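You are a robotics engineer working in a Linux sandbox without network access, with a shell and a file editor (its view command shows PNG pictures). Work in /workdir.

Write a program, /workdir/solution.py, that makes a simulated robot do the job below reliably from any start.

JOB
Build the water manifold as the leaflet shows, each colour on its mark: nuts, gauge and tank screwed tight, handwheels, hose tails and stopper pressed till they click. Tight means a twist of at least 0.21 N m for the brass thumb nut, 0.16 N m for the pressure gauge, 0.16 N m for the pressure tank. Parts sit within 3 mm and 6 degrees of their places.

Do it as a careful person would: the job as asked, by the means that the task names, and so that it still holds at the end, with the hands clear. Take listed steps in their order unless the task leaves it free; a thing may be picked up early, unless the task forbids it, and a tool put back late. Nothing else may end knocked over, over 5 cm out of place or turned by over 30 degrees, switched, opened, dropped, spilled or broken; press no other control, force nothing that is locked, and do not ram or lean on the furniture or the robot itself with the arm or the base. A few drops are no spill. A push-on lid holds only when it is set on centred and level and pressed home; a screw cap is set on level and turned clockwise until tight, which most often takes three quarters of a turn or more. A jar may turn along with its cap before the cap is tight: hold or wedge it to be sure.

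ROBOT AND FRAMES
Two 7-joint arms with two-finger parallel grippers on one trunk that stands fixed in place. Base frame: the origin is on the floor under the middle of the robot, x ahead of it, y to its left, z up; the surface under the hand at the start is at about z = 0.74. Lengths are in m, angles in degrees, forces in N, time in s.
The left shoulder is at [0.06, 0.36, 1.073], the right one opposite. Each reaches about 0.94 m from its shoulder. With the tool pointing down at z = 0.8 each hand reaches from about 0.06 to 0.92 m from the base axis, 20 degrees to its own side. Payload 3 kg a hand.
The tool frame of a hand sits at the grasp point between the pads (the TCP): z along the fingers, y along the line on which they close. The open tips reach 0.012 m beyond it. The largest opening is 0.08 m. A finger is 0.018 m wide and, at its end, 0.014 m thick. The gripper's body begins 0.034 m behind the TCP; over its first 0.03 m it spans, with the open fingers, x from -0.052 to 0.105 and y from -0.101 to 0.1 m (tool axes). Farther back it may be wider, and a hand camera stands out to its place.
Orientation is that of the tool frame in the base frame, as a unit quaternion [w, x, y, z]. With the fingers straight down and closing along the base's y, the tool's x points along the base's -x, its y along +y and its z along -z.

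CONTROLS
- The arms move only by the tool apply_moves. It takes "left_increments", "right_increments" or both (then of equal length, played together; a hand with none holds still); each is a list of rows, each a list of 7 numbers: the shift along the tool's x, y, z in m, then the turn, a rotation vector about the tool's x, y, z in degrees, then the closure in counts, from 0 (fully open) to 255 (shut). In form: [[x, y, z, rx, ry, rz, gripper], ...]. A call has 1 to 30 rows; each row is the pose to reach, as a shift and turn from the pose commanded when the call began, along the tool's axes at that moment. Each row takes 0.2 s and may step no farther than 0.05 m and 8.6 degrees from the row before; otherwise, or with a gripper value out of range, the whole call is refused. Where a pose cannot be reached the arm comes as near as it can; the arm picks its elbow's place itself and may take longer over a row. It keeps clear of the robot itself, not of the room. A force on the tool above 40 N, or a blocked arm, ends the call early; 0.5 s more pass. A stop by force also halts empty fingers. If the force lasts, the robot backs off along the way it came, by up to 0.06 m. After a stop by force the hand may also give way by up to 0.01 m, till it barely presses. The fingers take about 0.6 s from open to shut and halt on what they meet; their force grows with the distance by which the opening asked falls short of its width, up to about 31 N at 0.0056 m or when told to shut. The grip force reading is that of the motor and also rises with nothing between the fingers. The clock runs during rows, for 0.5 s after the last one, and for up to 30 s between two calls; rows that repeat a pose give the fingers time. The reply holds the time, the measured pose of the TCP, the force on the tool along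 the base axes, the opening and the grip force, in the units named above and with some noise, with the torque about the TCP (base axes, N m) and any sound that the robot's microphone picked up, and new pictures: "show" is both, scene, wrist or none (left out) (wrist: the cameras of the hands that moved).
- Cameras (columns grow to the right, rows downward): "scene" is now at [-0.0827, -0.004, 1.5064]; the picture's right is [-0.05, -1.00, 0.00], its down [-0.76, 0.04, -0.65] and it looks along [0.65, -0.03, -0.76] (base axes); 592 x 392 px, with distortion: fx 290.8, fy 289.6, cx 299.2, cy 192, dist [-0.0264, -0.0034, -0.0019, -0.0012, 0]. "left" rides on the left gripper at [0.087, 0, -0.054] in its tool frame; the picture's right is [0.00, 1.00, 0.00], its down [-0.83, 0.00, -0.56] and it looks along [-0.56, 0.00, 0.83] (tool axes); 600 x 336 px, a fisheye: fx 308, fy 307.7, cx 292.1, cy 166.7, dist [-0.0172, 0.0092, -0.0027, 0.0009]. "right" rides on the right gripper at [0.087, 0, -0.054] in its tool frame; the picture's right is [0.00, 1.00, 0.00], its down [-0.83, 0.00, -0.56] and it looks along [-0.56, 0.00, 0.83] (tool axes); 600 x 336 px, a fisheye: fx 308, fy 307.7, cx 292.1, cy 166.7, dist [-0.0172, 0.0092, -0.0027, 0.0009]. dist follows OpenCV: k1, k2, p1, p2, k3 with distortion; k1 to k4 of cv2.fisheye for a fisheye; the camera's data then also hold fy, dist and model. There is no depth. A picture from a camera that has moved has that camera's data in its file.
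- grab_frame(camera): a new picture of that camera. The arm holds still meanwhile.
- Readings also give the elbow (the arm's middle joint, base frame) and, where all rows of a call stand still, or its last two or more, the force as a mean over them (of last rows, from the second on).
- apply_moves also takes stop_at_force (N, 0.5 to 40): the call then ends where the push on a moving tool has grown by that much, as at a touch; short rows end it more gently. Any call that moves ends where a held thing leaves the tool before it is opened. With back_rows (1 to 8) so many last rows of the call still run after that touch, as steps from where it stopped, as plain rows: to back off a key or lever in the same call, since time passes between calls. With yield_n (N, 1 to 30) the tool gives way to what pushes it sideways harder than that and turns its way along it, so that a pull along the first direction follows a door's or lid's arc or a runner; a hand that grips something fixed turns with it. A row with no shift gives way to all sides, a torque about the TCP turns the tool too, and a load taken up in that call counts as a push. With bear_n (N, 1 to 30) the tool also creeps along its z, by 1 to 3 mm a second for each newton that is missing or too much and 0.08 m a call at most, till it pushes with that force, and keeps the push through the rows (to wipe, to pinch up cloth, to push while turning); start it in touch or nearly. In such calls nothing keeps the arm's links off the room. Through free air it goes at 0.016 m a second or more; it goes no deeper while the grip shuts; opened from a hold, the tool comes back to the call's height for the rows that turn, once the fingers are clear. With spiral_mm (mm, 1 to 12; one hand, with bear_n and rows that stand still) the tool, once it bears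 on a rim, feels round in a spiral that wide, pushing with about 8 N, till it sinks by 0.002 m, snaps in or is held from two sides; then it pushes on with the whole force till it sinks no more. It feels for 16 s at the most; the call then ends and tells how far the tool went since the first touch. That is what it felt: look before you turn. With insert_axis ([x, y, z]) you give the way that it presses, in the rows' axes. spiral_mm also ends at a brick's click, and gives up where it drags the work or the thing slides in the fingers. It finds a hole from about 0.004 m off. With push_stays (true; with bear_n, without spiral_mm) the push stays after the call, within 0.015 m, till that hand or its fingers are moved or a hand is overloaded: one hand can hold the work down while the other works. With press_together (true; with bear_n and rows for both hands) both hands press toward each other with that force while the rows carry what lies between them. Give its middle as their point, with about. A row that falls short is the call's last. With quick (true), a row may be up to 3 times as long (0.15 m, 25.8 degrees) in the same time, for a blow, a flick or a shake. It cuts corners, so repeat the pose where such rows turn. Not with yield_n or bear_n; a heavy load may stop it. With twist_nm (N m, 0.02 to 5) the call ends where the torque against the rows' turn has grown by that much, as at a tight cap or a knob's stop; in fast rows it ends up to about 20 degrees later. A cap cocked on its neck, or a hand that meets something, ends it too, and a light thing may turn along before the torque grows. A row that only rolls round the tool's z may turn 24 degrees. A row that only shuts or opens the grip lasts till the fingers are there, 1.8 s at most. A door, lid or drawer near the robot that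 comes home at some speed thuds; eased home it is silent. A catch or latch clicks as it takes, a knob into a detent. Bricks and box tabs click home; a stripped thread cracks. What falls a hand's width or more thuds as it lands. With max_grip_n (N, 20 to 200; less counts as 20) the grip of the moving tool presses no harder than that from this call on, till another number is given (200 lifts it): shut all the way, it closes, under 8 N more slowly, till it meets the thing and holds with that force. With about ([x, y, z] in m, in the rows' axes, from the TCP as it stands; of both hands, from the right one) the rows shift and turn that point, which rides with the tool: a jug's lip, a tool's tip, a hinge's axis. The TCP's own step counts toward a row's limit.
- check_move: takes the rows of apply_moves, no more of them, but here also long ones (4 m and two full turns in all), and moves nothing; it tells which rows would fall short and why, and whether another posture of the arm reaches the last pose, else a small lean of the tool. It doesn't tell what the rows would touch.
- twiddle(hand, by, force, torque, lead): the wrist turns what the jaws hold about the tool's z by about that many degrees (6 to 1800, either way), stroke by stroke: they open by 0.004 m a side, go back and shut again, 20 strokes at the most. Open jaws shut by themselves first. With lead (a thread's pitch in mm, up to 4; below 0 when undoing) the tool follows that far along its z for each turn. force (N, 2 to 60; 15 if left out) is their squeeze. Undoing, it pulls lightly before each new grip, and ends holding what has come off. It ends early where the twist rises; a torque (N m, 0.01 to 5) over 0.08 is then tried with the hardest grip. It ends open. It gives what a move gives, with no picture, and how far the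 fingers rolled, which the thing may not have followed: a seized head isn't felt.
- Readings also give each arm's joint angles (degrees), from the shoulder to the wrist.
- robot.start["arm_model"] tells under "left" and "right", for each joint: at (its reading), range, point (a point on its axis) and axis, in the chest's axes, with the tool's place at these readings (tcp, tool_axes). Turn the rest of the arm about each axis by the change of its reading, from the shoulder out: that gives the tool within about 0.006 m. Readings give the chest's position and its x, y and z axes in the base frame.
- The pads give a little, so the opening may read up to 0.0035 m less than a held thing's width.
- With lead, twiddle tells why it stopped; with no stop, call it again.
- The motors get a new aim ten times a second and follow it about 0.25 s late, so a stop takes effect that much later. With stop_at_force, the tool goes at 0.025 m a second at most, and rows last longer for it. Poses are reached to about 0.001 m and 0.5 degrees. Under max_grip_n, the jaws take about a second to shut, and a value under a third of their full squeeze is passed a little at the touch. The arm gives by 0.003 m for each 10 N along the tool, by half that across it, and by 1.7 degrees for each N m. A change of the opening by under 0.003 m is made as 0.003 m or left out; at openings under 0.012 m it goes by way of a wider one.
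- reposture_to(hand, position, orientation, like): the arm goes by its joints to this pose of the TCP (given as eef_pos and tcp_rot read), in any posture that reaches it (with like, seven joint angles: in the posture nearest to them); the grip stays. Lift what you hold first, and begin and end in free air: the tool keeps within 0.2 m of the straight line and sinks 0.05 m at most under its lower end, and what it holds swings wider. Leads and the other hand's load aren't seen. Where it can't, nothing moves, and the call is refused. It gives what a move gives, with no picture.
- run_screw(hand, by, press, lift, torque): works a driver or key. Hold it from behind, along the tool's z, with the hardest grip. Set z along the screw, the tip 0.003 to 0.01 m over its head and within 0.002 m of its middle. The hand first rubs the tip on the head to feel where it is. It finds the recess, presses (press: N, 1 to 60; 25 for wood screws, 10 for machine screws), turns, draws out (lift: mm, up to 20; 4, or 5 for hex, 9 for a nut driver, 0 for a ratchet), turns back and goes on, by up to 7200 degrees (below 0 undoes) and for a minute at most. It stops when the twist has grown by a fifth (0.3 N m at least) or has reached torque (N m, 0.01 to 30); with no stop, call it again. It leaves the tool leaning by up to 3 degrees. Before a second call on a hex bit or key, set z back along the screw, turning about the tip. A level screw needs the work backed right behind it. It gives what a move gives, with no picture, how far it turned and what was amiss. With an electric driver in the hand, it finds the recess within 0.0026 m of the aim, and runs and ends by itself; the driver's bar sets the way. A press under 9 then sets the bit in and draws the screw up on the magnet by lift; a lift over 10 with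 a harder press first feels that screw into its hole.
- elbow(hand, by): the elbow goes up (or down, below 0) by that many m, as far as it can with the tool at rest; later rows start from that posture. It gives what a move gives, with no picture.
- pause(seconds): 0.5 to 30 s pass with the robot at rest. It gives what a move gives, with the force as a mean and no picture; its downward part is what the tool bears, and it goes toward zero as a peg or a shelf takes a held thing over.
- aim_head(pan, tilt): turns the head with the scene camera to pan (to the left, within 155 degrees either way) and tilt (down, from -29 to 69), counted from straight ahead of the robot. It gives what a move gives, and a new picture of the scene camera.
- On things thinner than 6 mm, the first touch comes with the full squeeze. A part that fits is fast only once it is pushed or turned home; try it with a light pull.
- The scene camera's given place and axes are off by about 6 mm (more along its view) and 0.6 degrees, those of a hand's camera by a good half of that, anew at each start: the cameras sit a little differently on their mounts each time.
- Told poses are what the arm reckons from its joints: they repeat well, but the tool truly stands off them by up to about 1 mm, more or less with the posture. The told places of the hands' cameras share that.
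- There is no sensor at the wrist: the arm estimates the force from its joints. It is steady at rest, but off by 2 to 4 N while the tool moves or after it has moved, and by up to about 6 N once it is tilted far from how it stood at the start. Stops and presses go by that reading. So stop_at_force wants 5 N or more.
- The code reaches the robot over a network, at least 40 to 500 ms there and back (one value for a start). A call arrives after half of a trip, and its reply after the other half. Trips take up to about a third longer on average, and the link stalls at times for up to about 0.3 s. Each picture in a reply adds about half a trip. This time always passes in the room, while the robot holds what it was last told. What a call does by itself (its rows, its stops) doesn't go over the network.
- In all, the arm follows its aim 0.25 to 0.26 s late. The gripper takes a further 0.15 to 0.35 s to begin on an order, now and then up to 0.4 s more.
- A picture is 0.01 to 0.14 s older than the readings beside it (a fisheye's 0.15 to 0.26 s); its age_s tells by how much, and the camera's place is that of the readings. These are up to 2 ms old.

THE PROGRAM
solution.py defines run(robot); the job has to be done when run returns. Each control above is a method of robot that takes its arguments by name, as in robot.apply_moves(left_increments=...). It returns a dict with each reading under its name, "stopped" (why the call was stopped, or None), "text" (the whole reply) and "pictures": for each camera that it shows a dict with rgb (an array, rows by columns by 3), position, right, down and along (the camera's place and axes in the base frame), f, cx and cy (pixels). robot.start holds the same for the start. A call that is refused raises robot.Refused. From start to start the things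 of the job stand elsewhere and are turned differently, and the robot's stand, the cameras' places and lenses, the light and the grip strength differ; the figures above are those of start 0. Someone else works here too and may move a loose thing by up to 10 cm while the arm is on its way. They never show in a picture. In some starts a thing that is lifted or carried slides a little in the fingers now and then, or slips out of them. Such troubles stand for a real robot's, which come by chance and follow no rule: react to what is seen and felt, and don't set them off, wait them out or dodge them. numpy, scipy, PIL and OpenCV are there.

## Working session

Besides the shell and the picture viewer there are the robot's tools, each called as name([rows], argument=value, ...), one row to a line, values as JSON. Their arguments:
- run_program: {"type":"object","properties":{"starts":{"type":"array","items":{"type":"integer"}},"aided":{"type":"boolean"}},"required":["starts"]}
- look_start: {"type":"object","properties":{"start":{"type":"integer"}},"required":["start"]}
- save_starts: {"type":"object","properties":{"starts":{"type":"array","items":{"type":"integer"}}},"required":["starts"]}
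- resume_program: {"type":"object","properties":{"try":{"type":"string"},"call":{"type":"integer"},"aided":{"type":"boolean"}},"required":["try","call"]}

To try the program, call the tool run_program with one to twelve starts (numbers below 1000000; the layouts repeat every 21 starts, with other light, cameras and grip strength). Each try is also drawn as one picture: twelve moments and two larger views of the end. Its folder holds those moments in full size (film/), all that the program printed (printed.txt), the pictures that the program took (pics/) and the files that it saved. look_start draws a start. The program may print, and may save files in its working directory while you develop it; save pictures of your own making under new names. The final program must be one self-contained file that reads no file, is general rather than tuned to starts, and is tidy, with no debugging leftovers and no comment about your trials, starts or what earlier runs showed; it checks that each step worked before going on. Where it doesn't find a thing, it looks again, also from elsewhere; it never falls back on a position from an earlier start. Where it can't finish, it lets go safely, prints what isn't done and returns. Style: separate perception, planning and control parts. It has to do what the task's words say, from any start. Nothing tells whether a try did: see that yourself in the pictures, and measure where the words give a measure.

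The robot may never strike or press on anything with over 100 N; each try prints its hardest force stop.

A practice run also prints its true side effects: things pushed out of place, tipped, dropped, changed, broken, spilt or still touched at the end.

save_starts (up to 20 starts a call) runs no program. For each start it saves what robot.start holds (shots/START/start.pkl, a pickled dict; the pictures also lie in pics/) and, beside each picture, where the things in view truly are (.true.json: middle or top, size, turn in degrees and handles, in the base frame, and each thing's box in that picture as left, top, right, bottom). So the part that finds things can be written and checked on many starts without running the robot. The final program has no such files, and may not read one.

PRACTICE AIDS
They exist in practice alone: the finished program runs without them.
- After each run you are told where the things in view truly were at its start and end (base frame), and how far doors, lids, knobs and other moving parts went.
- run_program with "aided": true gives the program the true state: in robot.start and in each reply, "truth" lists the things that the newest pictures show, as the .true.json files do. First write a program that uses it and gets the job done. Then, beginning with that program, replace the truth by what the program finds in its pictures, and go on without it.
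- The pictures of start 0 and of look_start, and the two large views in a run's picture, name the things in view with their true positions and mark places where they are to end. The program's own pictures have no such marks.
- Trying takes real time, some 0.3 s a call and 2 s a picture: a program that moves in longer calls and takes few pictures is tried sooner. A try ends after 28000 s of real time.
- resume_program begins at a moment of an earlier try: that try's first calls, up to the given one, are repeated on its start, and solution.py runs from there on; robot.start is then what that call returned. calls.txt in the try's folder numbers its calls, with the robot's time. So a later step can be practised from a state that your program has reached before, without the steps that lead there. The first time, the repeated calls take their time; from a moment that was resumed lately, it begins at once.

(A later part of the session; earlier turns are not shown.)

```bash
cd /workdir; cat dev/src/40_scene*
```

```text
# ======================================================================================
# Perception: the cameras' errors, the furniture and the parts
# ======================================================================================

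BOARD_TOP = BENCH_HEIGHT + BOARD_HEIGHT
BLOCK_TOP = BOARD_TOP + BLOCK_HEIGHT


class Calibration:
    """How far one arm's camera, joints and fingers truly stand off their told places, and how it shows white."""

    SPRINGS = np.r_[springs([4 * MM] * 3 + [0.5] * 3), 1 / np.radians([0.1] * 7)]

    def __init__(self, chain):
        self.chain, self.errors, self.fingers, self.white = chain, np.zeros(13), Pose(), USUAL_WHITE

    @property
    def mount(self):
        return Pose(self.errors[:3], spun(self.errors[3:6]))

    def deflection(self, joints):
        return self.chain.deflection(joints, self.errors[6:])

    def slopes(self, view, centre):
        """The camera's shift and turn about `centre` for each of the errors."""
        _, _, axes, points = self.chain.forward(view.joints[None])
        axes, points = np.vstack([view.pose.R.T, axes[0]]), np.vstack([[view.pose.p] * 3, points[0]])
        return np.vstack([np.hstack([view.pose.R.T, np.zeros((3, 3))]), np.hstack([np.cross(axes, centre - points), axes])]).T

    def learn_white(self, views, block):
        line = block.apply([[x * MM, 4 * MM, 0] for x in range(-140, 141, 10)])
        self.white = np.median(np.vstack([sample(v.shades, v.project(line[None]))[0][v.shows(line)] for v in views]), 0)

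    def learn_fingers(self, views):
        """Fits the dark pads of the open hand to what stays the same in all its views."""
        view, light = views[0], np.sqrt(np.median([view.rgb for view in views], 0).mean(2)).astype(np.float32)
        edges = PAD_EDGES + view.gap / 2 * LEFT
        edges = view.tool.apply(np.vstack([edges, edges[:, ::-1] * [1, -1, 1]]))
        points = np.linspace(edges[:, 0], edges[:, 1], 6)
        tangents, shift = np.tile(unit(edges[:, 1] - edges[:, 0]), (len(points), 1)), np.zeros(3)
        for reach in (9, 5, 3):
            scan = Scan(view, np.vstack(points) + shift, tangents, reach)
            _, offsets, peaked = scan.peaks(-scan.fall(sample(light, scan.lines), 2))
            shift += Borders(scan.slopes, offsets, peaked).step(0.2 * reach, np.eye(3) / (2 * MM), shift)
        self.fingers = self.fingers.shifted(shift @ view.tool.R)
        say("fingers", view.side, self.fingers.p / MM)  #DBG


def calibrate(calibrations, views, block):
    """Fits the errors of both arms and the block's pose to the block's marks in the views."""
    start, moved = Body(MARKS, block), np.zeros(6 + 2 * 13)
    stiffness = np.diag(np.r_[springs((0.05, 0.05, 0.3 * MM, 0.01, 0.01, 30)), Calibration.SPRINGS, Calibration.SPRINGS])
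    marks = start
    for reach in (10, 7, 4, 2, 2):
        many = []
        for view in views:
            borders = find_borders(view, marks, reach)
            own = -borders.slopes @ calibrations[view.side].slopes(view, marks.centre)
            many.append(replace(borders, slopes=np.hstack([borders.slopes, *(own * (side == view.side) for side in SIDES)])))
        borders = Borders.joined(many)
        step = borders.step(0.4 * reach, stiffness, moved)
        moved += step
        marks = Body(MARKS, block.turned(spun(moved[3:6]), start.centre).shifted(moved[:3]))
        for side, errors in zip(SIDES, moved[6:].reshape(2, 13)):
            calibrations[side].errors = errors.copy()
            if reach == 7:
                calibrations[side].learn_white([view for view in views if view.side == side], marks.pose)
        for view in views:
            view.calibrate(calibrations[view.side])
    return borders.judge(marks, step)


def rectangle(x, y):
    return np.array(list(itertools.product(x, y, [0]))) * MM


def find_block(views):
    """The block's rough pose by the pattern of its marks, or None."""
    top = rectangle((-150, 150), (-55, 52))
    marks = [solid for solid in MARKS.solids if solid.colour in (RED, BLUE)]
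    pattern = [(RED, -0.15, top), (BLUE, -0.15, top), (GREY, 0.15, top),
               *((solid.colour, 1, solid.corners) for solid in marks), *((GREY, 0, solid.corners) for solid in marks)]
    plan = FloorPlan(views, BLOCK_TOP, (0.55, 0), (0.35, 0.5), cell=4 * MM)
    pose, _ = plan.match(pattern, range(0, 360, 6))
    pose, score = plan.match(pattern, heading(pose.x) + np.arange(-4, 5))
    say("block", round(score, 2))  #DBG
    return pose if score > 0.25 else None


def find_board(views, block):
    """The board's pose by its rim, or None."""
    pattern = [(BENCH, 1, rectangle((-445, 445), (-185, 190))), (BENCH, -1, rectangle((-420, 420), (-165, 165))),
               (BENCH, 0, rectangle((-395, 395), (-145, 140)))]
    pose, score = FloorPlan(views, BOARD_TOP, block.p, (0.4, 0.65), cell=4 * MM).match(pattern, np.arange(-120, -60, 2))
    say("board", round(score, 2))  #DBG
    return fit_pose(Body(BOARD, pose), views, (8, 5, 3), FLAT, others=[Body(BLOCK, block)]).body.pose if score > 0.15 else None


def find_leaflet(views, board):
    """The leaflet's pose by its lower edge, or None."""
    pattern = [(GREY, -1, rectangle((-240, 240), (-20, 20))), (GREY, 1, rectangle((-210, 210), (0, 20)))]
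    plan = FloorPlan(views, BENCH_HEIGHT + 4 * MM, board.apply([0, 0.27, 0]), (0.15, 0.45), cell=4 * MM)
    pose, score = plan.match(pattern, np.arange(-115, -65, 2))
    sheet = Body(LEAFLET, pose @ Pose(R=turn(AHEAD, LEAFLET_SLOPE)))
    say("leaflet", round(score, 2))  #DBG
    return fit_pose(sheet, views, (10, 6, 3), FLAT).body.pose if score > 0.3 else None


class Scene:
    """What is known of the workplace: the furniture, the loose parts and the slots that are filled."""

    ZONE = ((-0.56, 0.56), (-0.23, 0.42))

    def __init__(self, block, board, leaflet, filled):
        self.block, self.board, self.leaflet = block, board, leaflet
        self.filled, self.loose = filled, []

    def installed(self, slot):
        return Body(slot.kind.installed, slot.pose(self.block, slot.kind.seated))

    def bodies(self, *without):
        """Everything that stands on the bench, without the given loose parts and slots."""
        back_sheet = self.leaflet.turned(turn(UP, 180), self.leaflet.apply(2 * LEAFLET.middle))
        return [Body(BLOCK, self.block), Body(HOLDERS, self.board), Body(LEAFLET, self.leaflet), Body(LEAFLET, back_sheet),
                *(self.installed(slot) for slot in self.filled if slot not in without),
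                *(body for body in self.loose if body not in without)]

    def floor(self, points):
        """The height of bench, board or block under each point."""
        def over(pose, solid):
            local = pose.local(points)[..., :2]
            return ((local > solid.bounds[0][:2]) & (local < solid.bounds[1][:2])).all(-1)
        return np.select([over(self.block, BLOCK.solids[1]), over(self.board, BOARD.solids[0])], [BLOCK_TOP, BOARD_TOP], BENCH_HEIGHT)

    def in_zone(self, point):
        return all(low < value < high for value, (low, high) in zip(self.board.local(point), self.ZONE))

    def missing(self):
        """The kinds of which not every piece is accounted for."""
        known = [thing.kind for thing in self.loose + self.filled]
        return [kind for kind in [PLATE, *ROUND_PARTS] if known.count(kind) < kind.count]


def resting(kind, axes, spot, floor):
    """A body with these axes that has its middle over `spot` and its lowest point at height `floor`."""
    lowest = ((kind.skin - kind.middle) @ axes[2]).min()
    return Body(kind, Pose(np.r_[spot[:2], floor - lowest] - axes @ kind.middle, axes))


def best_views(views, point, count):
    """The views that show the point from nearest and most steeply."""
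    rim = point + circle(0.025, 0, 6)
    merits = [view.shows(rim).mean() ** 2 * unit(view.pose.p - point)[2] / norm(view.pose.p - point) for view in views]
    return [views[i] for i in np.argsort(merits)[::-1][:count] if merits[i] > 0.35 * max(merits)]


def blobs_in(views, scene, known):
    """The patches of colour that no known body accounts for, the largest first."""
    found = []
    for view in views:
        nadir = np.r_[view.pose.p[:2], BOARD_TOP + 15 * MM]
        chip = Chip(view, nadir, 1.3 * norm(view.pose.p - nadir), known, cell=2.5 * MM, hiding=False)
        found += [(area * unit(view.pose.p - point)[2] ** 2, colour, point) for area, colour, point in chip.blobs()
                  if 90 < area < 8000 and scene.in_zone(point)]
    return sorted(found, key=lambda blob: -blob[0])


def weigh(body, chips):
    """The evidence for the body in square mm, and its share of what could show of the body."""
    evidence, shown, whole = sum(chip.evidence(body) for chip in chips)
    return evidence, evidence / max(shown, 0.3 * whole, 1)


def floor_gap(body, scene):
    return np.percentile(body.skin[:, 2] - scene.floor(body.skin), 1)


def plausibility(body, scene):
    """Less than 1 for a body that floats, sinks into the floor, stands on its head or leans."""
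    gap = floor_gap(body, scene)
    leans = min(abs(body.tilt - tilt) for tilt in body.kind.rests) > (0.5 if body.kind.length < 0.02 or body.tilt < 30 else 15)
    borne = np.interp(abs(gap) / MM, (1, 4, 13, 18), (1, 0.7, 0.7, 0.4))
    return borne * (0.85 if body.tilt > 110 else 1) * (0.8 if leans else 1)


def guesses_at(kinds, centre, floor, chips):
    """The few ways in which parts of these kinds would best explain the colours round a spot."""
    span = np.arange(-27, 28, 1.5)
    shifts = np.array(list(itertools.product(span, span, (0, -9, 8)))) * MM
    moves = [(chip.project(centre + shifts) - chip.half)[None] for chip in chips]
    scored = []
    for kind in kinds:
        for tilt in kind.rests + kind.leans:
            for yaw in range(0, 360, 360 if tilt % 180 == 0 else 15 if kind.length > 0.02 else 45):
                body = resting(kind, turn(UP, yaw) @ turn(LEFT, tilt), centre, floor)
                sums = sum(chip.evidence_when_shifted(body, move)[0] for chip, move in zip(chips, moves))
                scored.append((sums.max() * (1 if tilt in kind.rests else 0.85), Body(kind, body.pose.shifted(shifts[sums.argmax()]))))
    scored.sort(key=lambda guess: -guess[0])
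    guesses = []
    for score, body in scored:
        alike = [other for other in guesses if other.kind is body.kind]
        distinct = all(angle_between(body.pose.z, other.pose.z) > 35 for other in alike)
        if score > (0.6 if alike else 0.5) * scored[0][0] > 0 and (body.tilt < 1 or not alike or distinct and len(guesses) < 4):
            guesses.append(body)
    return guesses


def identify(kinds, spot, views, scene, known):
    """The part of these kinds that best explains the views round a spot, or None."""
    centre = np.r_[spot[:2], scene.floor(spot) + 18 * MM]
    views = best_views(views, centre, 4)
    if not views:
        return None
    chips = [Chip(view, centre, 0.035 + max(kind.radius for kind in kinds), known) for view in views]
    fits = []
    for guess in guesses_at(kinds, centre, scene.floor(spot), chips):
        fits.append(fit_pose(guess, views, others=known))
        free = fits[-1].body
        if (gap := floor_gap(free, scene)) < -MM:
            fits[-1] = fit_pose(Body(free.kind, free.pose.shifted(-gap * UP)), views, (4, 3, 2, 2), AT_HEIGHT, others=known)
        if round(guess.tilt) in guess.kind.rests:
            flat = resting(guess.kind, turn(UP, heading(free.pose.z)) @ turn(LEFT, guess.tilt), free.centre, scene.floor(free.centre))
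            fits.append(fit_pose(flat, views, (4, 3, 2, 2), RESTING, others=known))
    results = [(weigh(fit.body, chips), fit) for fit in fits]
    results = [(evidence * (1 - fit.error) * plausibility(fit.body, scene), share, fit) for (evidence, share), fit in results]
    if not results:
        return None
    best, share, fit = max(results, key=lambda result: result[0])
    rivals = [score for score, _, other in results
              if other.body.kind is not fit.body.kind or angle_between(other.body.pose.z, fit.body.pose.z) > 45]
    fit.body.doubtful = max(rivals, default=0) > 0.75 * best or plausibility(fit.body, scene) < 0.7
    fit.body.note = (share, fit.agreement, fit.error, [(r[2].body.kind.name, round(r[2].body.tilt), round(heading(r[2].body.pose.z)), round(r[0])) for r in results])  #DBG
    return fit.body if share > 0.37 and fit.agreement > 0.35 else None


def find_plate(scene, views):
    """The keeper plate, where the views show it lying loose, or None."""
    pattern = [(GREY, -0.5, rectangle((-165, 165), (-28, 28))), (GREY, 1, rectangle((-149, 149), (-16, 16)))]
    plan = FloorPlan(views, BOARD_TOP + 13 * MM, scene.board.p, (0.4, 0.6), cell=4 * MM)
    pose, score = plan.match(pattern, range(0, 180, 3))
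    fit = fit_pose(Body(PLATE, pose.shifted(-5 * MM * UP)), views, leeway=UNROLLED, axes=pose.R, others=scene.bodies())
    say("plate", round(score, 2), round(fit.agreement, 2), fit.body.pose.p, fit.body.tilt)  #DBG
    return fit.body if score > 0.4 and fit.agreement > 0.4 else None


def find_parts(scene, views):
    """Adds to the scene the missing parts that the views show."""
    if PLATE in scene.missing() and (plate := find_plate(scene, views)):
        scene.loose.append(plate)
    failed = []
    for _ in range(3):
        before = len(scene.loose)
        for _, colour, spot in blobs_in(views, scene, scene.bodies()) if scene.missing() else ():
            kinds = [kind for kind in scene.missing() if colour in kind.colours]
            explained = any(norm(body.skin[:, :2] - spot[:2]).min() < 0.02 for body in scene.loose[before:])
            if kinds and not explained and not any(colour == c and norm(spot - p) < 0.012 for c, p in failed):
                body = identify(kinds, spot, views, scene, scene.bodies())
                if body and norm((body.centre - spot)[:2]) > 0.015:
                    body = identify(kinds, body.centre, views, scene, scene.bodies())
                if body:
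                    scene.loose.append(body)
                else:
                    failed.append((colour, spot))
        if len(scene.loose) == before:
            break


def share_in(view, body, others):
    """How well the view bears the body out, from -1 to 1; about 0 where it does not show the body's place."""
    if view.pose.local(body.centre)[2] < 0.03 or not view.shows(body.skin[::20]).any():
        return 0.0
    return weigh(body, [Chip(view, body.centre, 1.3 * body.kind.radius, others)])[1]


def forget_moved(scene, views):
    """Takes the loose parts out of the scene that the views no longer show in their places; returns them."""
    moved = []
    for body in scene.loose:
        clear = [view for view in views if view.steepness(body.centre) < 55 and view.shows(body.skin[::20]).mean() > 0.6]
        if clear and max(share_in(view, body, scene.bodies(body)) for view in clear) < -0.1:
            moved.append(body)
    scene.loose = [body for body in scene.loose if body not in moved]
    return moved


def confirm(body, view, scene):
    """The loose part as a close view shows it, or None if it is not there."""
    others = scene.bodies(body)
    if body.kind is not PLATE:
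        body = identify([body.kind], body.centre, [view, *body.views[:3]], scene, others)
    if body is None:
        return None
    fit = fit_pose(body, [view], (4, 3, 2, 2), TOUCH_UP, others=others)
    say("confirm", body.kind.name, "ag %.2f share %.2f" % (fit.agreement, share_in(view, fit.body, others)), "shift", (fit.body.centre - body.centre) / MM)  #DBG
    return replace(fit.body, views=body.views) if fit.agreement > 0.35 and share_in(view, fit.body, others) > 0.3 else None


def see_load(load, views):
    """Where the views show a held part to be in the hand; the first view is the holder's own."""
    tool, body = views[0].tool, Body(load.kind, views[0].tool @ load.pose)
    firm = fit_pose(body, views, (8, 5, 3, 2, 2), IN_HAND, tool.R)
    slid = fit_pose(body, views, (18, 12, 8, 6, 4, 3, 2, 2), SLID_IN_HAND, tool.R)
    fit = slid if slid.error < firm.error - 0.17 and slid.support > 12 else firm
    say("load", load.kind.name, "firm %.2f slid %.2f ag %.2f n %d" % (firm.error, slid.error, fit.agreement, fit.support), "was", load.pose.p / MM, load.pose.z, "is", tool.local(fit.body.pose.p) / MM, fit.body.pose.z @ tool.R)  #DBG
    return replace(load, pose=tool.inverse() @ fit.body.pose) if fit.agreement > 0.35 else load


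def fit_marks(scene, block, views, leeway, held=()):
    """The block's marks fitted to the views, leaving out what the parts hide of them."""
    marks = Body(MARKS, block.shifted((BLOCK_TOP - block.p[2]) * UP))
    others = [*held, *(Body(slot.kind.installed, slot.pose(marks.pose, slot.kind.seated)) for slot in scene.filled)]
    fit = fit_pose(marks, views, (8, 5, 3, 2, 2), leeway, others=others)
    if fit.agreement < 0.75:
        fit = min(fit, fit_pose(marks, views, (24, 16, 10, 6, 4, 2, 2), leeway, others=others), key=lambda fit: fit.error)
    return fit


def follow_block(scene, views, held=()):
    """Brings the block's pose up to date; tells whether the views show its marks about where they were."""
    fit = fit_marks(scene, scene.block, views, NUDGED, held)
    say("block ag %.2f n %d" % (fit.agreement, fit.support), (fit.body.pose.p - scene.block.p) / MM, round(wrap(heading(fit.body.pose.x) - heading(scene.block.x)), 2))  #DBG
    if found := fit.agreement > 0.5 and fit.support > 15:
        scene.block = fit.body.pose
    return found


def height_in_slot(slot, views, scene):
    """How far above its seat the views show the slot's part to be, or None if it is not there."""
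    seated, others = scene.installed(slot), [scene.installed(other) for other in scene.filled if other.y != slot.y or other.x != slot.x]
    fit = fit_pose(seated, views, (10, 6, 4, 2, 2), IN_SLOT, others=others)
    share = max(share_in(view, fit.body, others) for view in views)
    say("slot", str(slot), "ag %.2f n %d share %.2f" % (fit.agreement, fit.support, share), (fit.body.pose.p - seated.pose.p) / MM)  #DBG
    return fit.body.pose.p[2] - seated.pose.p[2] if share > 0.1 else None
```

```bash
cd /workdir; cat dev/src/50_planning*
```

```text
# ======================================================================================
# Planning: grips, hand-overs, resting places and routes (costs are in seconds)
# ======================================================================================

LEAST_ROOM, AMPLE_ROOM, TRAVEL_ROOM = 2 * MM, 7 * MM, 15 * MM
FENCE = 0.59               # how far the hands may go to either side of the board's middle
ARM_FENCE = 0.48           # and how far the elbows and wrists may
HOVER = 70 * MM
ROW_SHIFT, ROW_TURN, ROW_ROLL = 45 * MM, 8.0, 23.0
FIRST_STROKE = 170         # degrees by which a tippy part is screwed in before the hand lets go
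HAND_OVER_COST, SET_DOWN_COST = 20, 60


@dataclass
class Load:
    """A held part: its pose in the tool frame, and its width between the fingers."""
    kind: Kind
    pose: Pose
    width: float

    @property
    def box(self):
        points = self.pose.apply(self.kind.skin)
        return np.column_stack([points.min(0), points.max(0)])[None]


@dataclass
class Aim:
    """A pose for a hand and the opening of its fingers there."""
    hand: "Hand"
    tool: Pose
    opening: float
    cost: float = 0.0
    load: Load = None          # what the hand will hold once it shuts there
    body: Body = None          # the loose part that this is

    def dearer(self, cost, **changes):
        return replace(self, cost=self.cost + cost, **changes)


def cheapest(aims):
    return min(filter(None, aims), key=lambda aim: aim.cost, default=None)


def swept_hand(opening):
    """The room that the hand needs to come and go along its own axis."""
    boxes = hand_boxes(opening)
    boxes[:, 2, 0] = boxes[:, 2, 0].min() - HOVER
    return boxes


@cache
def hand_skin(opening):
    return np.vstack([cuboid(GREY, *box / MM, spacing=6).skin for box in hand_boxes(opening)])


def box_distance(points, boxes):
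    """The least distance between the points and the boxes; zero if a point lies inside."""
    outside = np.maximum(np.maximum(boxes[..., 0] - points[:, None], points[:, None] - boxes[..., 1]), 0)
    return np.sqrt((outside ** 2).sum(-1).min(initial=1))


class Obstacles:
    """Everything on the bench, as points."""

    def __init__(self, scene, *without):
        self.scene = scene
        self.points = np.vstack([body.skin for body in scene.bodies(*without) + [Body(BOARD_RIM, scene.board)]])

    def room(self, tool, boxes):
        """How far boxes in the tool frame stay off everything. The floor is known best, so its gap counts more."""
        corners = tool.apply(box_corners(boxes).reshape(-1, 3))
        fenced = corners[(corners[:, 2] < 1.05) | (np.abs(corners[:, 1]) > 0.55)]
        bounds = min((corners[:, 2] - self.scene.floor(corners)).min(), FENCE - np.abs(self.scene.board.local(fenced)[:, 0]).max(initial=0))
        if bounds < 0:
            return bounds
        near = ((self.points > corners.min(0) - TRAVEL_ROOM) & (self.points < corners.max(0) + TRAVEL_ROOM)).all(1)
        return min(3 * bounds, box_distance(tool.local(self.points[near]), boxes), TRAVEL_ROOM)


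def lies_on(upper, lower):
    if norm(upper.centre - lower.centre) > upper.kind.radius + lower.kind.radius:
        return False
    above, below = np.nonzero(cdist(upper.skin[:, :2], lower.skin[:, :2]) < 2 * MM)
    return len(above) > 20 and (upper.skin[above, 2] - lower.skin[below, 2]).mean() > 4 * MM


def plate_grips(pose):
    for roll, shift in itertools.product((0, -7, 7, -12, 12), (0, -52, 52)):
        yield pose.apply([shift * MM, 0, 6 * MM]), turn(pose.x, roll) @ -pose.z, turn(pose.x, roll) @ pose.y, 32


def side_grips(body):
    pose = body.pose
    beneath = swing(UP, pose.z) @ AHEAD if body.tilt % 180 < 1 else unit(pose.z[2] * pose.z - UP)
    for azimuth in range(0, 360, 15):
        closing = np.cross(pose.z, turn(pose.z, azimuth) @ beneath)
        for height, width, slants in body.kind.grips:
            for slant in {*slants, np.clip(round(body.tilt), min(slants), max(slants))}:
                yield pose.p + height * MM * pose.z, turn(closing, -slant) @ -pose.z, closing, width


def end_grips(body):
    if body.kind.flat_ends and 50 < body.tilt < 130:
        axis = body.pose.z
        closing = unit(axis * [1, 1, 0]) if abs(axis[2]) < 0.25 else axis
        for roll, aside in itertools.product(range(-45, 46, 15), (0, -4, 4)):
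            pointing = turn(closing, roll) @ unit(closing[2] * closing - UP)
            place = body.centre + aside * MM * np.cross(closing, pointing)
            yield place, pointing, closing, body.kind.length / MM + 15 * norm(closing - axis)


def grip_poses(body):
    """Poses of a hand that could take the body from above, with the width between its fingers."""
    grips = plate_grips(body.pose) if body.kind is PLATE else [*side_grips(body), *end_grips(body)]
    return [(Pose(place, axes_from(pointing, sign * closing)), width * MM)
            for place, pointing, closing, width in grips if -pointing[2] > np.cos(np.radians(50)) for sign in (1, -1)]


def ways_to_rest(load):
    """The load resting at the origin on a level top, in each way that keeps the hand clear of that top."""
    axis, corners = tool_axes() @ load.pose.z, box_corners(hand_boxes(load.width + 10 * MM)).reshape(-1, 3)
    bodies = [resting(load.kind, swing(axis, turn(UP, heading(axis)) @ turn(LEFT, tilt) @ UP) @ tool_axes() @ load.pose.R, (0, 0), 0)
              for tilt in load.kind.rests if abs(angle_between(axis, UP) - tilt) < 48]
    return [body for body in bodies if body.pose.apply(load.pose.local(corners))[:, 2].min() > 0]


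def pinches_cleanly(load):
    """Whether only the pads meet the part when the hand shuts on it."""
    points = load.pose.apply(load.kind.skin)
    return box_distance(points, swept_hand(load.width + 2 * MM)) > 0


def pushes(body):
    """Points on the axis of a loose part and level directions in which it could be pushed there."""
    directions = [turn(UP, heading(body.pose.z) + angle) @ AHEAD for angle in (0, 90, 180, 270)]
    ends = body.pose.apply([[0, 0, 0.13 * body.kind.length], [0, 0, 0.87 * body.kind.length]]) if 50 < body.tilt < 130 else ()
    return [*((body.centre, direction) for direction in directions), *itertools.product(ends, directions[1::2])]


def pushed(body, point, shift):
    """Where the part ends up as a point on its axis is pushed along; its other end trails behind."""
    arm = 2 * (point - body.centre)
    swivel = heading(arm + shift) - heading(arm) if norm(arm) > MM else 0
    return Body(body.kind, body.pose.turned(turn(UP, swivel), point).shifted(shift))


def fingertip_poses(body, point, direction):
    """Poses of a shut hand whose tips stand just behind the part, ready for a push."""
    local = flat_pose(point, heading(direction)).local(body.skin)
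    tips = point + (local[np.abs(local[:, 1]) < 15 * MM, 0].min() - 20 * MM) * direction
    tips[2] = max(min(point[2], body.centre[2]) - 5 * MM, body.skin[:, 2].min() + 4 * MM)
    leaning = [turn(turn(UP, azimuth) @ direction, 15) @ -UP for azimuth in range(0, 360, 45)]
    return [Pose(tips, tool_axes(heading(direction) + spin, pointing)).backed(FINGER_REACH)
            for spin in range(0, 360, 90) for pointing in [-UP, *leaning]]


def slant_of(tool):
    return angle_between(tool.z, -UP)


def opening_for(width, slack):
    return min(width + slack, WIDEST_OPENING)


def leg(start, goal, spin_change):
    """Rows from one pose to another, with the spare spin as a quick roll half-way."""
    spin, tilt = spin_of(start.R), 1.3 * angle_between(start.z, goal.z)
    count = 2 * int(np.ceil(max(norm(goal.p - start.p) / ROW_SHIFT, tilt / (0.8 * ROW_TURN), 1) / 2))
    limit = count * 0.8 * (ROW_TURN - tilt / count)
    roll = spin_change - np.clip(spin_change, -limit, limit)
    rolls = int(np.ceil(abs(roll) / ROW_ROLL))
    stations = [(t, 0) for t in range(1, count // 2 + 1)] + [(count // 2, i / rolls) for i in range(1, rolls + 1)] \
        + [(t, 1) for t in range(count // 2 + 1, count + 1)]
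    return [Pose(start.p + (goal.p - start.p) * t / count,
                 tool_axes(spin + (spin_change - roll) * t / count + roll * rolled, start.z + (goal.z - start.z) * t / count))
            for t, rolled in stations]


def line(start, goal, step=ROW_SHIFT):
    """Rows straight from one pose to a near one."""
    rotation = Rotation.from_matrix(goal.R @ start.R.T).as_rotvec()
    count = int(np.ceil(max(norm(goal.p - start.p) / step, np.degrees(norm(rotation)) / ROW_TURN, 1)))
    return [start.turned(spun(t * rotation)).shifted(t * (goal.p - start.p)) for t in np.arange(1, count + 1) / count]


def outer_boxes(hand):
    return np.vstack([hand_boxes(hand.gap), *([hand.load.box] if hand.load else [])])


def route(hand, goal, obstacles=None):
    """Rows that take a hand to the goal, as low over the obstacles as is safe; None if there is no way."""
    start, boxes = hand.tool, outer_boxes(hand)
    if start.is_near(goal, 20 * MM, 20):
        return line(start, goal)
    spin_change = hand.chain.spin_change(hand.joints, start, goal)
    best, best_room = None, LEAST_ROOM
    for level in min(start.p[2], goal.p[2]) + np.arange(0, 0.25, 0.02):
        first, last = (pose.shifted(UP * max(level - pose.p[2], 0)) for pose in (start, goal))
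        across = leg(first, last, spin_change)
        room = min(obstacles.room(pose, boxes) for pose in halved([first] + across)) if obstacles else TRAVEL_ROOM
        if room > best_room:
            rise, descent = (line(a, b) if norm(a.p - b.p) else [] for a, b in ((start, first), (last, goal)))
            best, best_room = rise + across + descent, room
        if room >= TRAVEL_ROOM:
            break
    return best


def halved(poses):
    """The poses, and those half-way between them."""
    return poses + [Pose((a.p + b.p) / 2, axes_from(a.z + b.z, a.y + b.y)) for a, b in zip(poses, poses[1:])]


def sticks_out(hand, joints, scene):
    """For rows of joint angles, whether the elbow or the wrist is too far out to the side."""
    lateral = hand.outward * (hand.chain.forward(joints)[3][..., 1] - scene.board.p[1])
    return lateral[:, 3:6].max(1) > np.maximum(ARM_FENCE, lateral[:, 0] + 0.05)


def keeps_posture(hand, poses, scene):
    """Whether the arm follows the poses within its range, with its elbow kept in, and does not end up twisted."""
    path = hand.chain.track(hand.joints, poses)
    spare = np.minimum(path - hand.chain.range[:, 0], hand.chain.range[:, 1] - path).min()
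    return spare > np.radians(2) and abs(path[-1, 2]) < np.radians(45) and not (scene and sticks_out(hand, path, scene).any())


def aloft(hand, pose):
    """The pose, raised so far that the arm may go by its joints there."""
    return pose.shifted(UP * max(0.96 + (hand.load.kind.radius if hand.load else 0) - pose.p[2], 0))


def swings_clear(hand, joints, obstacles):
    """Whether the hand meets nothing while all joints turn evenly to these angles."""
    places, axes, _, _ = hand.chain.forward(np.linspace(hand.joints, joints, 16))
    return all(obstacles.room(Pose(p, R), outer_boxes(hand)) >= LEAST_ROOM for p, R in zip(places, axes))


def viewpoint(hand, target, spin, distance, lean):
    """The pose from which the hand's camera looks at the target; leaning makes it look more steeply."""
    axes = tool_axes(spin, turn(UP, spin) @ turn(LEFT, lean) @ -UP)
    return Pose(target - axes @ hand.camera.apply([0, 0, distance]), axes)


def parking_pose(hand):
    return Pose([0.54, 0.4 * hand.outward, 1.22], tool_axes(-20 * hand.outward))


def overview_pose(hand, attempt):
    return Pose([0.4 + 0.05 * (attempt % 2), (0.15 - 0.1 * (attempt % 3)) * hand.outward, 1.06], tool_axes())


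def survey_poses(hand, block, attempt):
    """Poses that show the block from several sides, and then the hand's half of the bench."""
    side, aside = hand.outward, (0, 0.04, -0.04)[attempt % 3]
    stations = [(-0.01, 0, BLOCK_TOP, 0, 0.28, 0), (0, 0.02, BLOCK_TOP, -80, 0.26, 0), (0, 0.06, BLOCK_TOP, 80, 0.28, 10),
                (0, 0.04, BLOCK_TOP, 0, 0.22, 25), (-0.13, 0.05, BOARD_TOP, 0, 0.28, 25), (-0.10, 0.32, BOARD_TOP, 0, 0.28, 25),
                (0.04, 0.32, BOARD_TOP, 0, 0.28, 10), (0.17, 0.32, BOARD_TOP, 0, 0.3, 0), (0.18, 0.08, BOARD_TOP, 0, 0.3, 0)]
    return [viewpoint(hand, np.array([block.p[0] + x, block.p[1] + side * (y + aside), z]), side * spin, distance, lean)
            for x, y, z, spin, distance, lean in stations]


class Planner:
    """Chooses the next pose from the state of the scene and the hands."""

    def __init__(self, scene, hands):
        self.scene, self.hands = scene, hands
        self.refused, self.onward_costs = [], {}

    def start_afresh(self):
        self.refused, self.onward_costs = [], {}

    def refuse(self, aim):
        """Keeps later plans away from a pose that did not work."""
        self.refused.append(aim)
        self.onward_costs = {}

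    def other(self, hand):
        return self.hands[1 - self.hands.index(hand)]

    def slot_for(self, kind):
        return next(slot for slot in SLOTS if slot.kind is kind and slot not in self.scene.filled)

    def within_reach(self, aims):
        """The aims that their hands can take, each with the cost of getting there."""
        found = []
        for hand in self.hands:
            own = [aim for aim in aims if aim.hand is hand
                   and not any(bad.hand is hand and bad.tool.is_near(aim.tool, 25 * MM, 10) for bad in self.refused)]
            if own:
                now, joints_now = hand.tool, hand.joints
                joints_there, solved_there = hand.chain.solve([aim.tool for aim in own])
                solved_there &= ~sticks_out(hand, joints_there, self.scene)
                for aim, there, joints, short in zip(own, solved_there, *hand.chain.solve([aim.tool.backed(HOVER) for aim in own])):
                    wrist = aim.tool.backed(0.2).p
                    crossing = max(-hand.outward * wrist[1], -hand.outward * aim.tool.p[1] - 0.08)
                    cramping = 0.32 - norm((wrist - hand.chain.shoulder)[:2])
                    if there and short and wrist[0] > 0.2 and cramping < 0.04 and crossing < 0.28:
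                        travel = 3 * norm(aim.tool.p - now.p) + 0.6 * abs(joints[6] - joints_now[6])
                        found.append(aim.dearer(travel + slant_of(aim.tool) / 5 + 30 * max(crossing, 0) + 200 * max(cramping, 0)))
        return sorted(found, key=lambda aim: aim.cost)

    @staticmethod
    def with_room(aim, obstacles, short=0.0):
        """The aim with a cost for its lack of room, or None if it has too little; the hand may stop a little short."""
        room = obstacles.room(aim.tool.shifted(short * UP), swept_hand(aim.opening))
        return aim.dearer(1.5 * max(AMPLE_ROOM - room, 0) / MM) if room >= LEAST_ROOM else None

    def best(self, aims, complete):
        """The cheapest of the aims once `complete` has added what else each costs, or has ruled it out."""
        best = None
        for aim in self.within_reach(aims):
            if best and aim.cost >= best.cost:
                break
            best = cheapest([best, complete(aim)])
        return best

    def fetch(self, kind):
        """The grip on a part of this kind, or else on a part that is in the way of one; None if there is neither."""
        wanted = [body for body in self.scene.loose if body.kind is kind]
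        if aim := cheapest(self.grip(body) for body in wanted):
            return aim
        for body in wanted:
            distances = {other: cdist(body.skin[::9], other.skin[::9]).min() for other in self.scene.loose if other is not body}
            near = sorted((other for other in distances if distances[other] < 0.12), key=distances.get)
            for away in [[other] for other in near] + [near]:
                if self.grip(body, away) and (aim := cheapest(self.grip(other, wanted=False) for other in away)):
                    return aim
        return None

    def grip(self, body, away=(), wanted=True):
        """The best grip on a loose part, as if the parts `away` were gone; a wanted one should lead on to its slot."""
        if any(lies_on(other, body) for other in self.scene.loose if other is not body and other not in away):
            return None
        obstacles, slot = Obstacles(self.scene, body, *away), self.slot_for(body.kind)
        carrying = 10 * norm(slot.pose(self.scene.block, 0).p - body.centre)

        def complete(aim):
            choices = []
            for back, (slack, cost) in itertools.product((0, 2, 4, 6, 7.5, 9), ((16, 0), (9, 3), (5, 8))):
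                cost += back ** 2 / 10
                if not choices or choices[-1].cost > aim.cost + cost:
                    tool, width = aim.tool.shifted(back * MM * unit(UP - aim.tool.y[2] * aim.tool.y)), aim.opening
                    load = Load(body.kind, tool.inverse() @ body.pose, width)
                    choice = self.with_room(aim.dearer(cost, tool=tool, load=load, opening=opening_for(width, slack * MM)), obstacles)
                    if choice and pinches_cleanly(load) and obstacles.room(tool, hand_boxes(width)[:FINGER_BOXES]) > MM:
                        choices.append(cheapest(choices + [choice]))
            return choices[-1].dearer(self.onward_cost(aim.hand, choices[-1].load) if wanted else 0) if choices else None

        return self.best([Aim(hand, tool, width, carrying + 800 * max(norm((tool.p - body.centre)[:2]) - 0.03, 0), body=body)
                          for tool, width in grip_poses(body) for hand in self.hands], complete)

    def nudge(self, body):
        """The aims between which shut fingertips push a cramped part to where it can be gripped, or None."""
        everything, others = Obstacles(self.scene), Obstacles(self.scene, body)
        standing = others.points[(others.points[:, 2] > BOARD_TOP + MM) & (norm(others.points - body.centre) < 0.3)]
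        for distance, (point, direction) in itertools.product((0.05, 0.08, 0.12, 0.18), pushes(body)):
            shifts = np.linspace(0, distance, 6)[:, None] * direction
            way = [pushed(body, point, shift) for shift in shifts]
            gaps = [cdist(step.skin[::4], standing).min(initial=1) for step in way]
            if min(gaps) < min(gaps[0] - MM, 5 * MM) or not self.scene.in_zone(way[-1].centre):
                continue

            def end_of(aim):
                return replace(aim, tool=aim.tool.shifted(shifts[-1] + 8 * MM * direction), body=way[-1])

            def complete(aim):
                clear = all(self.with_room(replace(aim, tool=aim.tool.shifted(shift)), others) for shift in shifts)
                return self.with_room(aim, everything) if clear and self.within_reach([end_of(aim)]) else None

            aim = self.best([Aim(hand, tool, 0, body=body) for tool in fingertip_poses(body, point, direction) for hand in self.hands], complete)
            if aim and self.grip(way[-1], [body], wanted=False):
                return aim, end_of(aim)
        return None

    def onward_cost(self, hand, load):
        """What it takes to get a part from this grip into its slot."""
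        key = (hand, load.kind, *np.round(np.r_[load.pose.p / (4 * MM), 8 * load.pose.z]).astype(int))
        if key not in self.onward_costs:
            if seating := self.seating(hand, load):
                self.onward_costs[key] = slant_of(seating.tool) / 3
            elif meeting := self.hand_over(hand, load):
                self.onward_costs[key] = HAND_OVER_COST + meeting[1].cost / 4
            else:
                self.onward_costs[key] = SET_DOWN_COST if ways_to_rest(load) else 3 * SET_DOWN_COST
        return self.onward_costs[key]

    def seating(self, hand, load):
        """The pose in which the hand has put its load into the slot, or None."""
        kind = load.kind
        if angle_between(load.pose.z, -UP) > (8 if kind.is_tippy else 32):
            return None
        seat, obstacles = self.slot_for(kind).pose(self.scene.block, kind.entered), Obstacles(self.scene)
        aims = [Aim(hand, seat.turned(turn(UP, yaw)) @ load.pose.inverse(), opening_for(load.width, slack * MM), cost)
                for yaw in range(0, 360, 180 if kind is PLATE else 15) for slack, cost in ((14, 0), (7, 2))]

        def complete(aim):
            if kind.is_tippy and hand.chain.roll_range(hand.chain.solve([aim.tool])[0][0])[1] < FIRST_STROKE:
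                return None
            return self.with_room(aim, obstacles, 2 * MM)

        return self.best(aims, complete)

    def taking_poses(self, load):
        """Poses in the holder's tool frame in which the other hand can take the load by its head, with their room."""
        height, width, _ = load.kind.grips[0]
        axis = load.pose.z
        across = np.cross(axis, UP) if 20 < angle_between(axis, UP) < 160 else LEFT
        for azimuth, back in itertools.product((0, 180, 90, 270), (0, 3 * MM)):
            tool = Pose(load.pose.p + (height * MM + back) * axis, axes_from(-axis, turn(axis, azimuth) @ across))
            opening = opening_for(width * MM, 14 * MM)
            room = box_distance(tool.apply(hand_skin(opening)), swept_hand(opening_for(load.width, 10 * MM)))
            if room >= LEAST_ROOM:
                yield tool, opening, Load(load.kind, tool.inverse() @ load.pose, width * MM), (back + 2 * max(AMPLE_ROOM - room, 0)) / MM

    def hand_over(self, giver, load):
        """The aims of both hands at which the other takes the load so that it can seat it, or None."""
        if load.kind is PLATE or angle_between(load.pose.z, -UP) < 60:
            return None
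        taker, obstacles, pairs = self.other(giver), Obstacles(self.scene), []
        for relative, opening, taken, cost in self.taking_poses(load):
            if not self.seating(taker, taken):
                continue
            onward = UP - relative.z
            below = np.cross(onward, UP + relative.z if norm(UP + relative.z) > 0.3 else AHEAD)
            for x, z, twist in itertools.product((0, 0.08), (0.95, 1.0, 1.05), (0, -30, 30, 90, -90, 180)):
                toward = -giver.outward * LEFT
                axes = axes_from(toward, turn(toward, twist) @ np.cross(toward, -UP)) @ axes_from(onward, below).T
                tool = Pose([np.clip(self.scene.board.p[0] - 0.07, 0.42, 0.5) + x, 0, z], axes)
                extra = cost + 40 * (x + z - 0.95) + abs(twist) / 15
                pairs.append((Aim(giver, tool, opening_for(load.width, 10 * MM), extra), Aim(taker, tool @ relative, opening, extra, taken)))
        in_reach = {aim.tool for aim in self.within_reach([aim for pair in pairs for aim in pair])}
        for give, take in sorted(pairs, key=lambda pair: pair[0].cost):
            poses = ((give.tool, np.vstack([swept_hand(give.opening), load.box])), (take.tool, swept_hand(take.opening)))
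            if {give.tool, take.tool} <= in_reach and all(obstacles.room(*pose) >= TRAVEL_ROOM for pose in poses):
                return give, take
        return None

    def resting_place(self, hand, load):
        """The pose in which the hand has set its load down on a free spot from which it can go on, or None."""
        scene, kind, obstacles = self.scene, load.kind, Obstacles(self.scene)
        others = np.array([body.centre for body in scene.loose] + [scene.block.p])
        grid = scene.board.apply([[x * MM, y * MM, 0] for x in range(-390, 391, 30) for y in range(-130, 131, 26)])
        ways = [flat_pose((0, 0, 0), spin) @ body.pose for body in ways_to_rest(load) for spin in range(0, 360, 45)]
        aims, grip = [], load.pose.inverse()
        for spot in grid[(cdist(grid[:, :2], obstacles.points[obstacles.points[:, 2] > BOARD_TOP + MM, :2][::5]).min(1) > 0.03)]:
            crowding = 60 * (np.maximum(0.13 - norm(others - spot), 0).sum() + max(abs(spot[1]) - 0.18, 0))
            for way in ways:
                body = Body(kind, way.shifted(spot))
                aims.append(Aim(hand, body.pose @ grip, opening_for(load.width, 10 * MM), crowding + 30 * (body.tilt > 170), body=body))
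        trials = itertools.count()

        def complete(aim):
            around = box_distance(aim.body.pose.local(obstacles.points), np.column_stack([kind.skin.min(0), kind.skin.max(0)])[None])
            if around < AMPLE_ROOM or not self.with_room(aim, obstacles, MM):
                return None
            aim = aim.dearer(max(TRAVEL_ROOM - around, 0) / MM)
            return aim if next(trials) > 150 or self.leads_on(aim.body, obstacles) else aim.dearer(SET_DOWN_COST)

        return self.best(aims, complete)

    def leads_on(self, body, obstacles):
        """Whether a nearly upright hand can take the part in a grip that leads on to its slot."""
        aims = [Aim(hand, tool, opening_for(width, 16 * MM), load=Load(body.kind, tool.inverse() @ body.pose, width))
                for tool, width in grip_poses(body) if slant_of(tool) < 12 for hand in self.hands]
        return any(self.with_room(aim, obstacles, 8 * MM) and self.onward_cost(aim.hand, aim.load) < SET_DOWN_COST
                   for aim in self.within_reach(aims))

    def over(self, slot, height, opening):
        """An upright hand over the slot, with its TCP at this height over the block, or None."""
        spot, obstacles = slot.pose(self.scene.block, height).p, Obstacles(self.scene, slot)
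        aims = [Aim(hand, Pose(spot, tool_axes(spin)), opening, 20 * norm(hand.tool.p - spot)) for hand in self.hands for spin in range(0, 360, 10)]
        return self.best(aims, lambda aim: self.with_room(aim, obstacles))

    def lookouts(self, spot):
        """Aims of an empty hand that show a spot from its left and from its right."""
        obstacles, aims, spot = Obstacles(self.scene), [], np.r_[spot[:2], BOARD_TOP]
        for offset in (0.07, -0.07):
            choices = [Aim(hand, viewpoint(hand, spot + offset * LEFT, spin, distance, lean), hand.gap, (25 - lean) / 2 + abs(spin) / 20)
                       for hand in self.hands if not hand.load and (not aims or hand is aims[0].hand)
                       for spin, distance, lean in itertools.product((0, -45, 45), (0.24, 0.29), (20, 10, 0))]
            aim = self.best(choices, lambda aim: aim if obstacles.room(aim.tool, hand_boxes(aim.opening)) >= TRAVEL_ROOM else None)
            aims += [aim] if aim else []
        return aims
```

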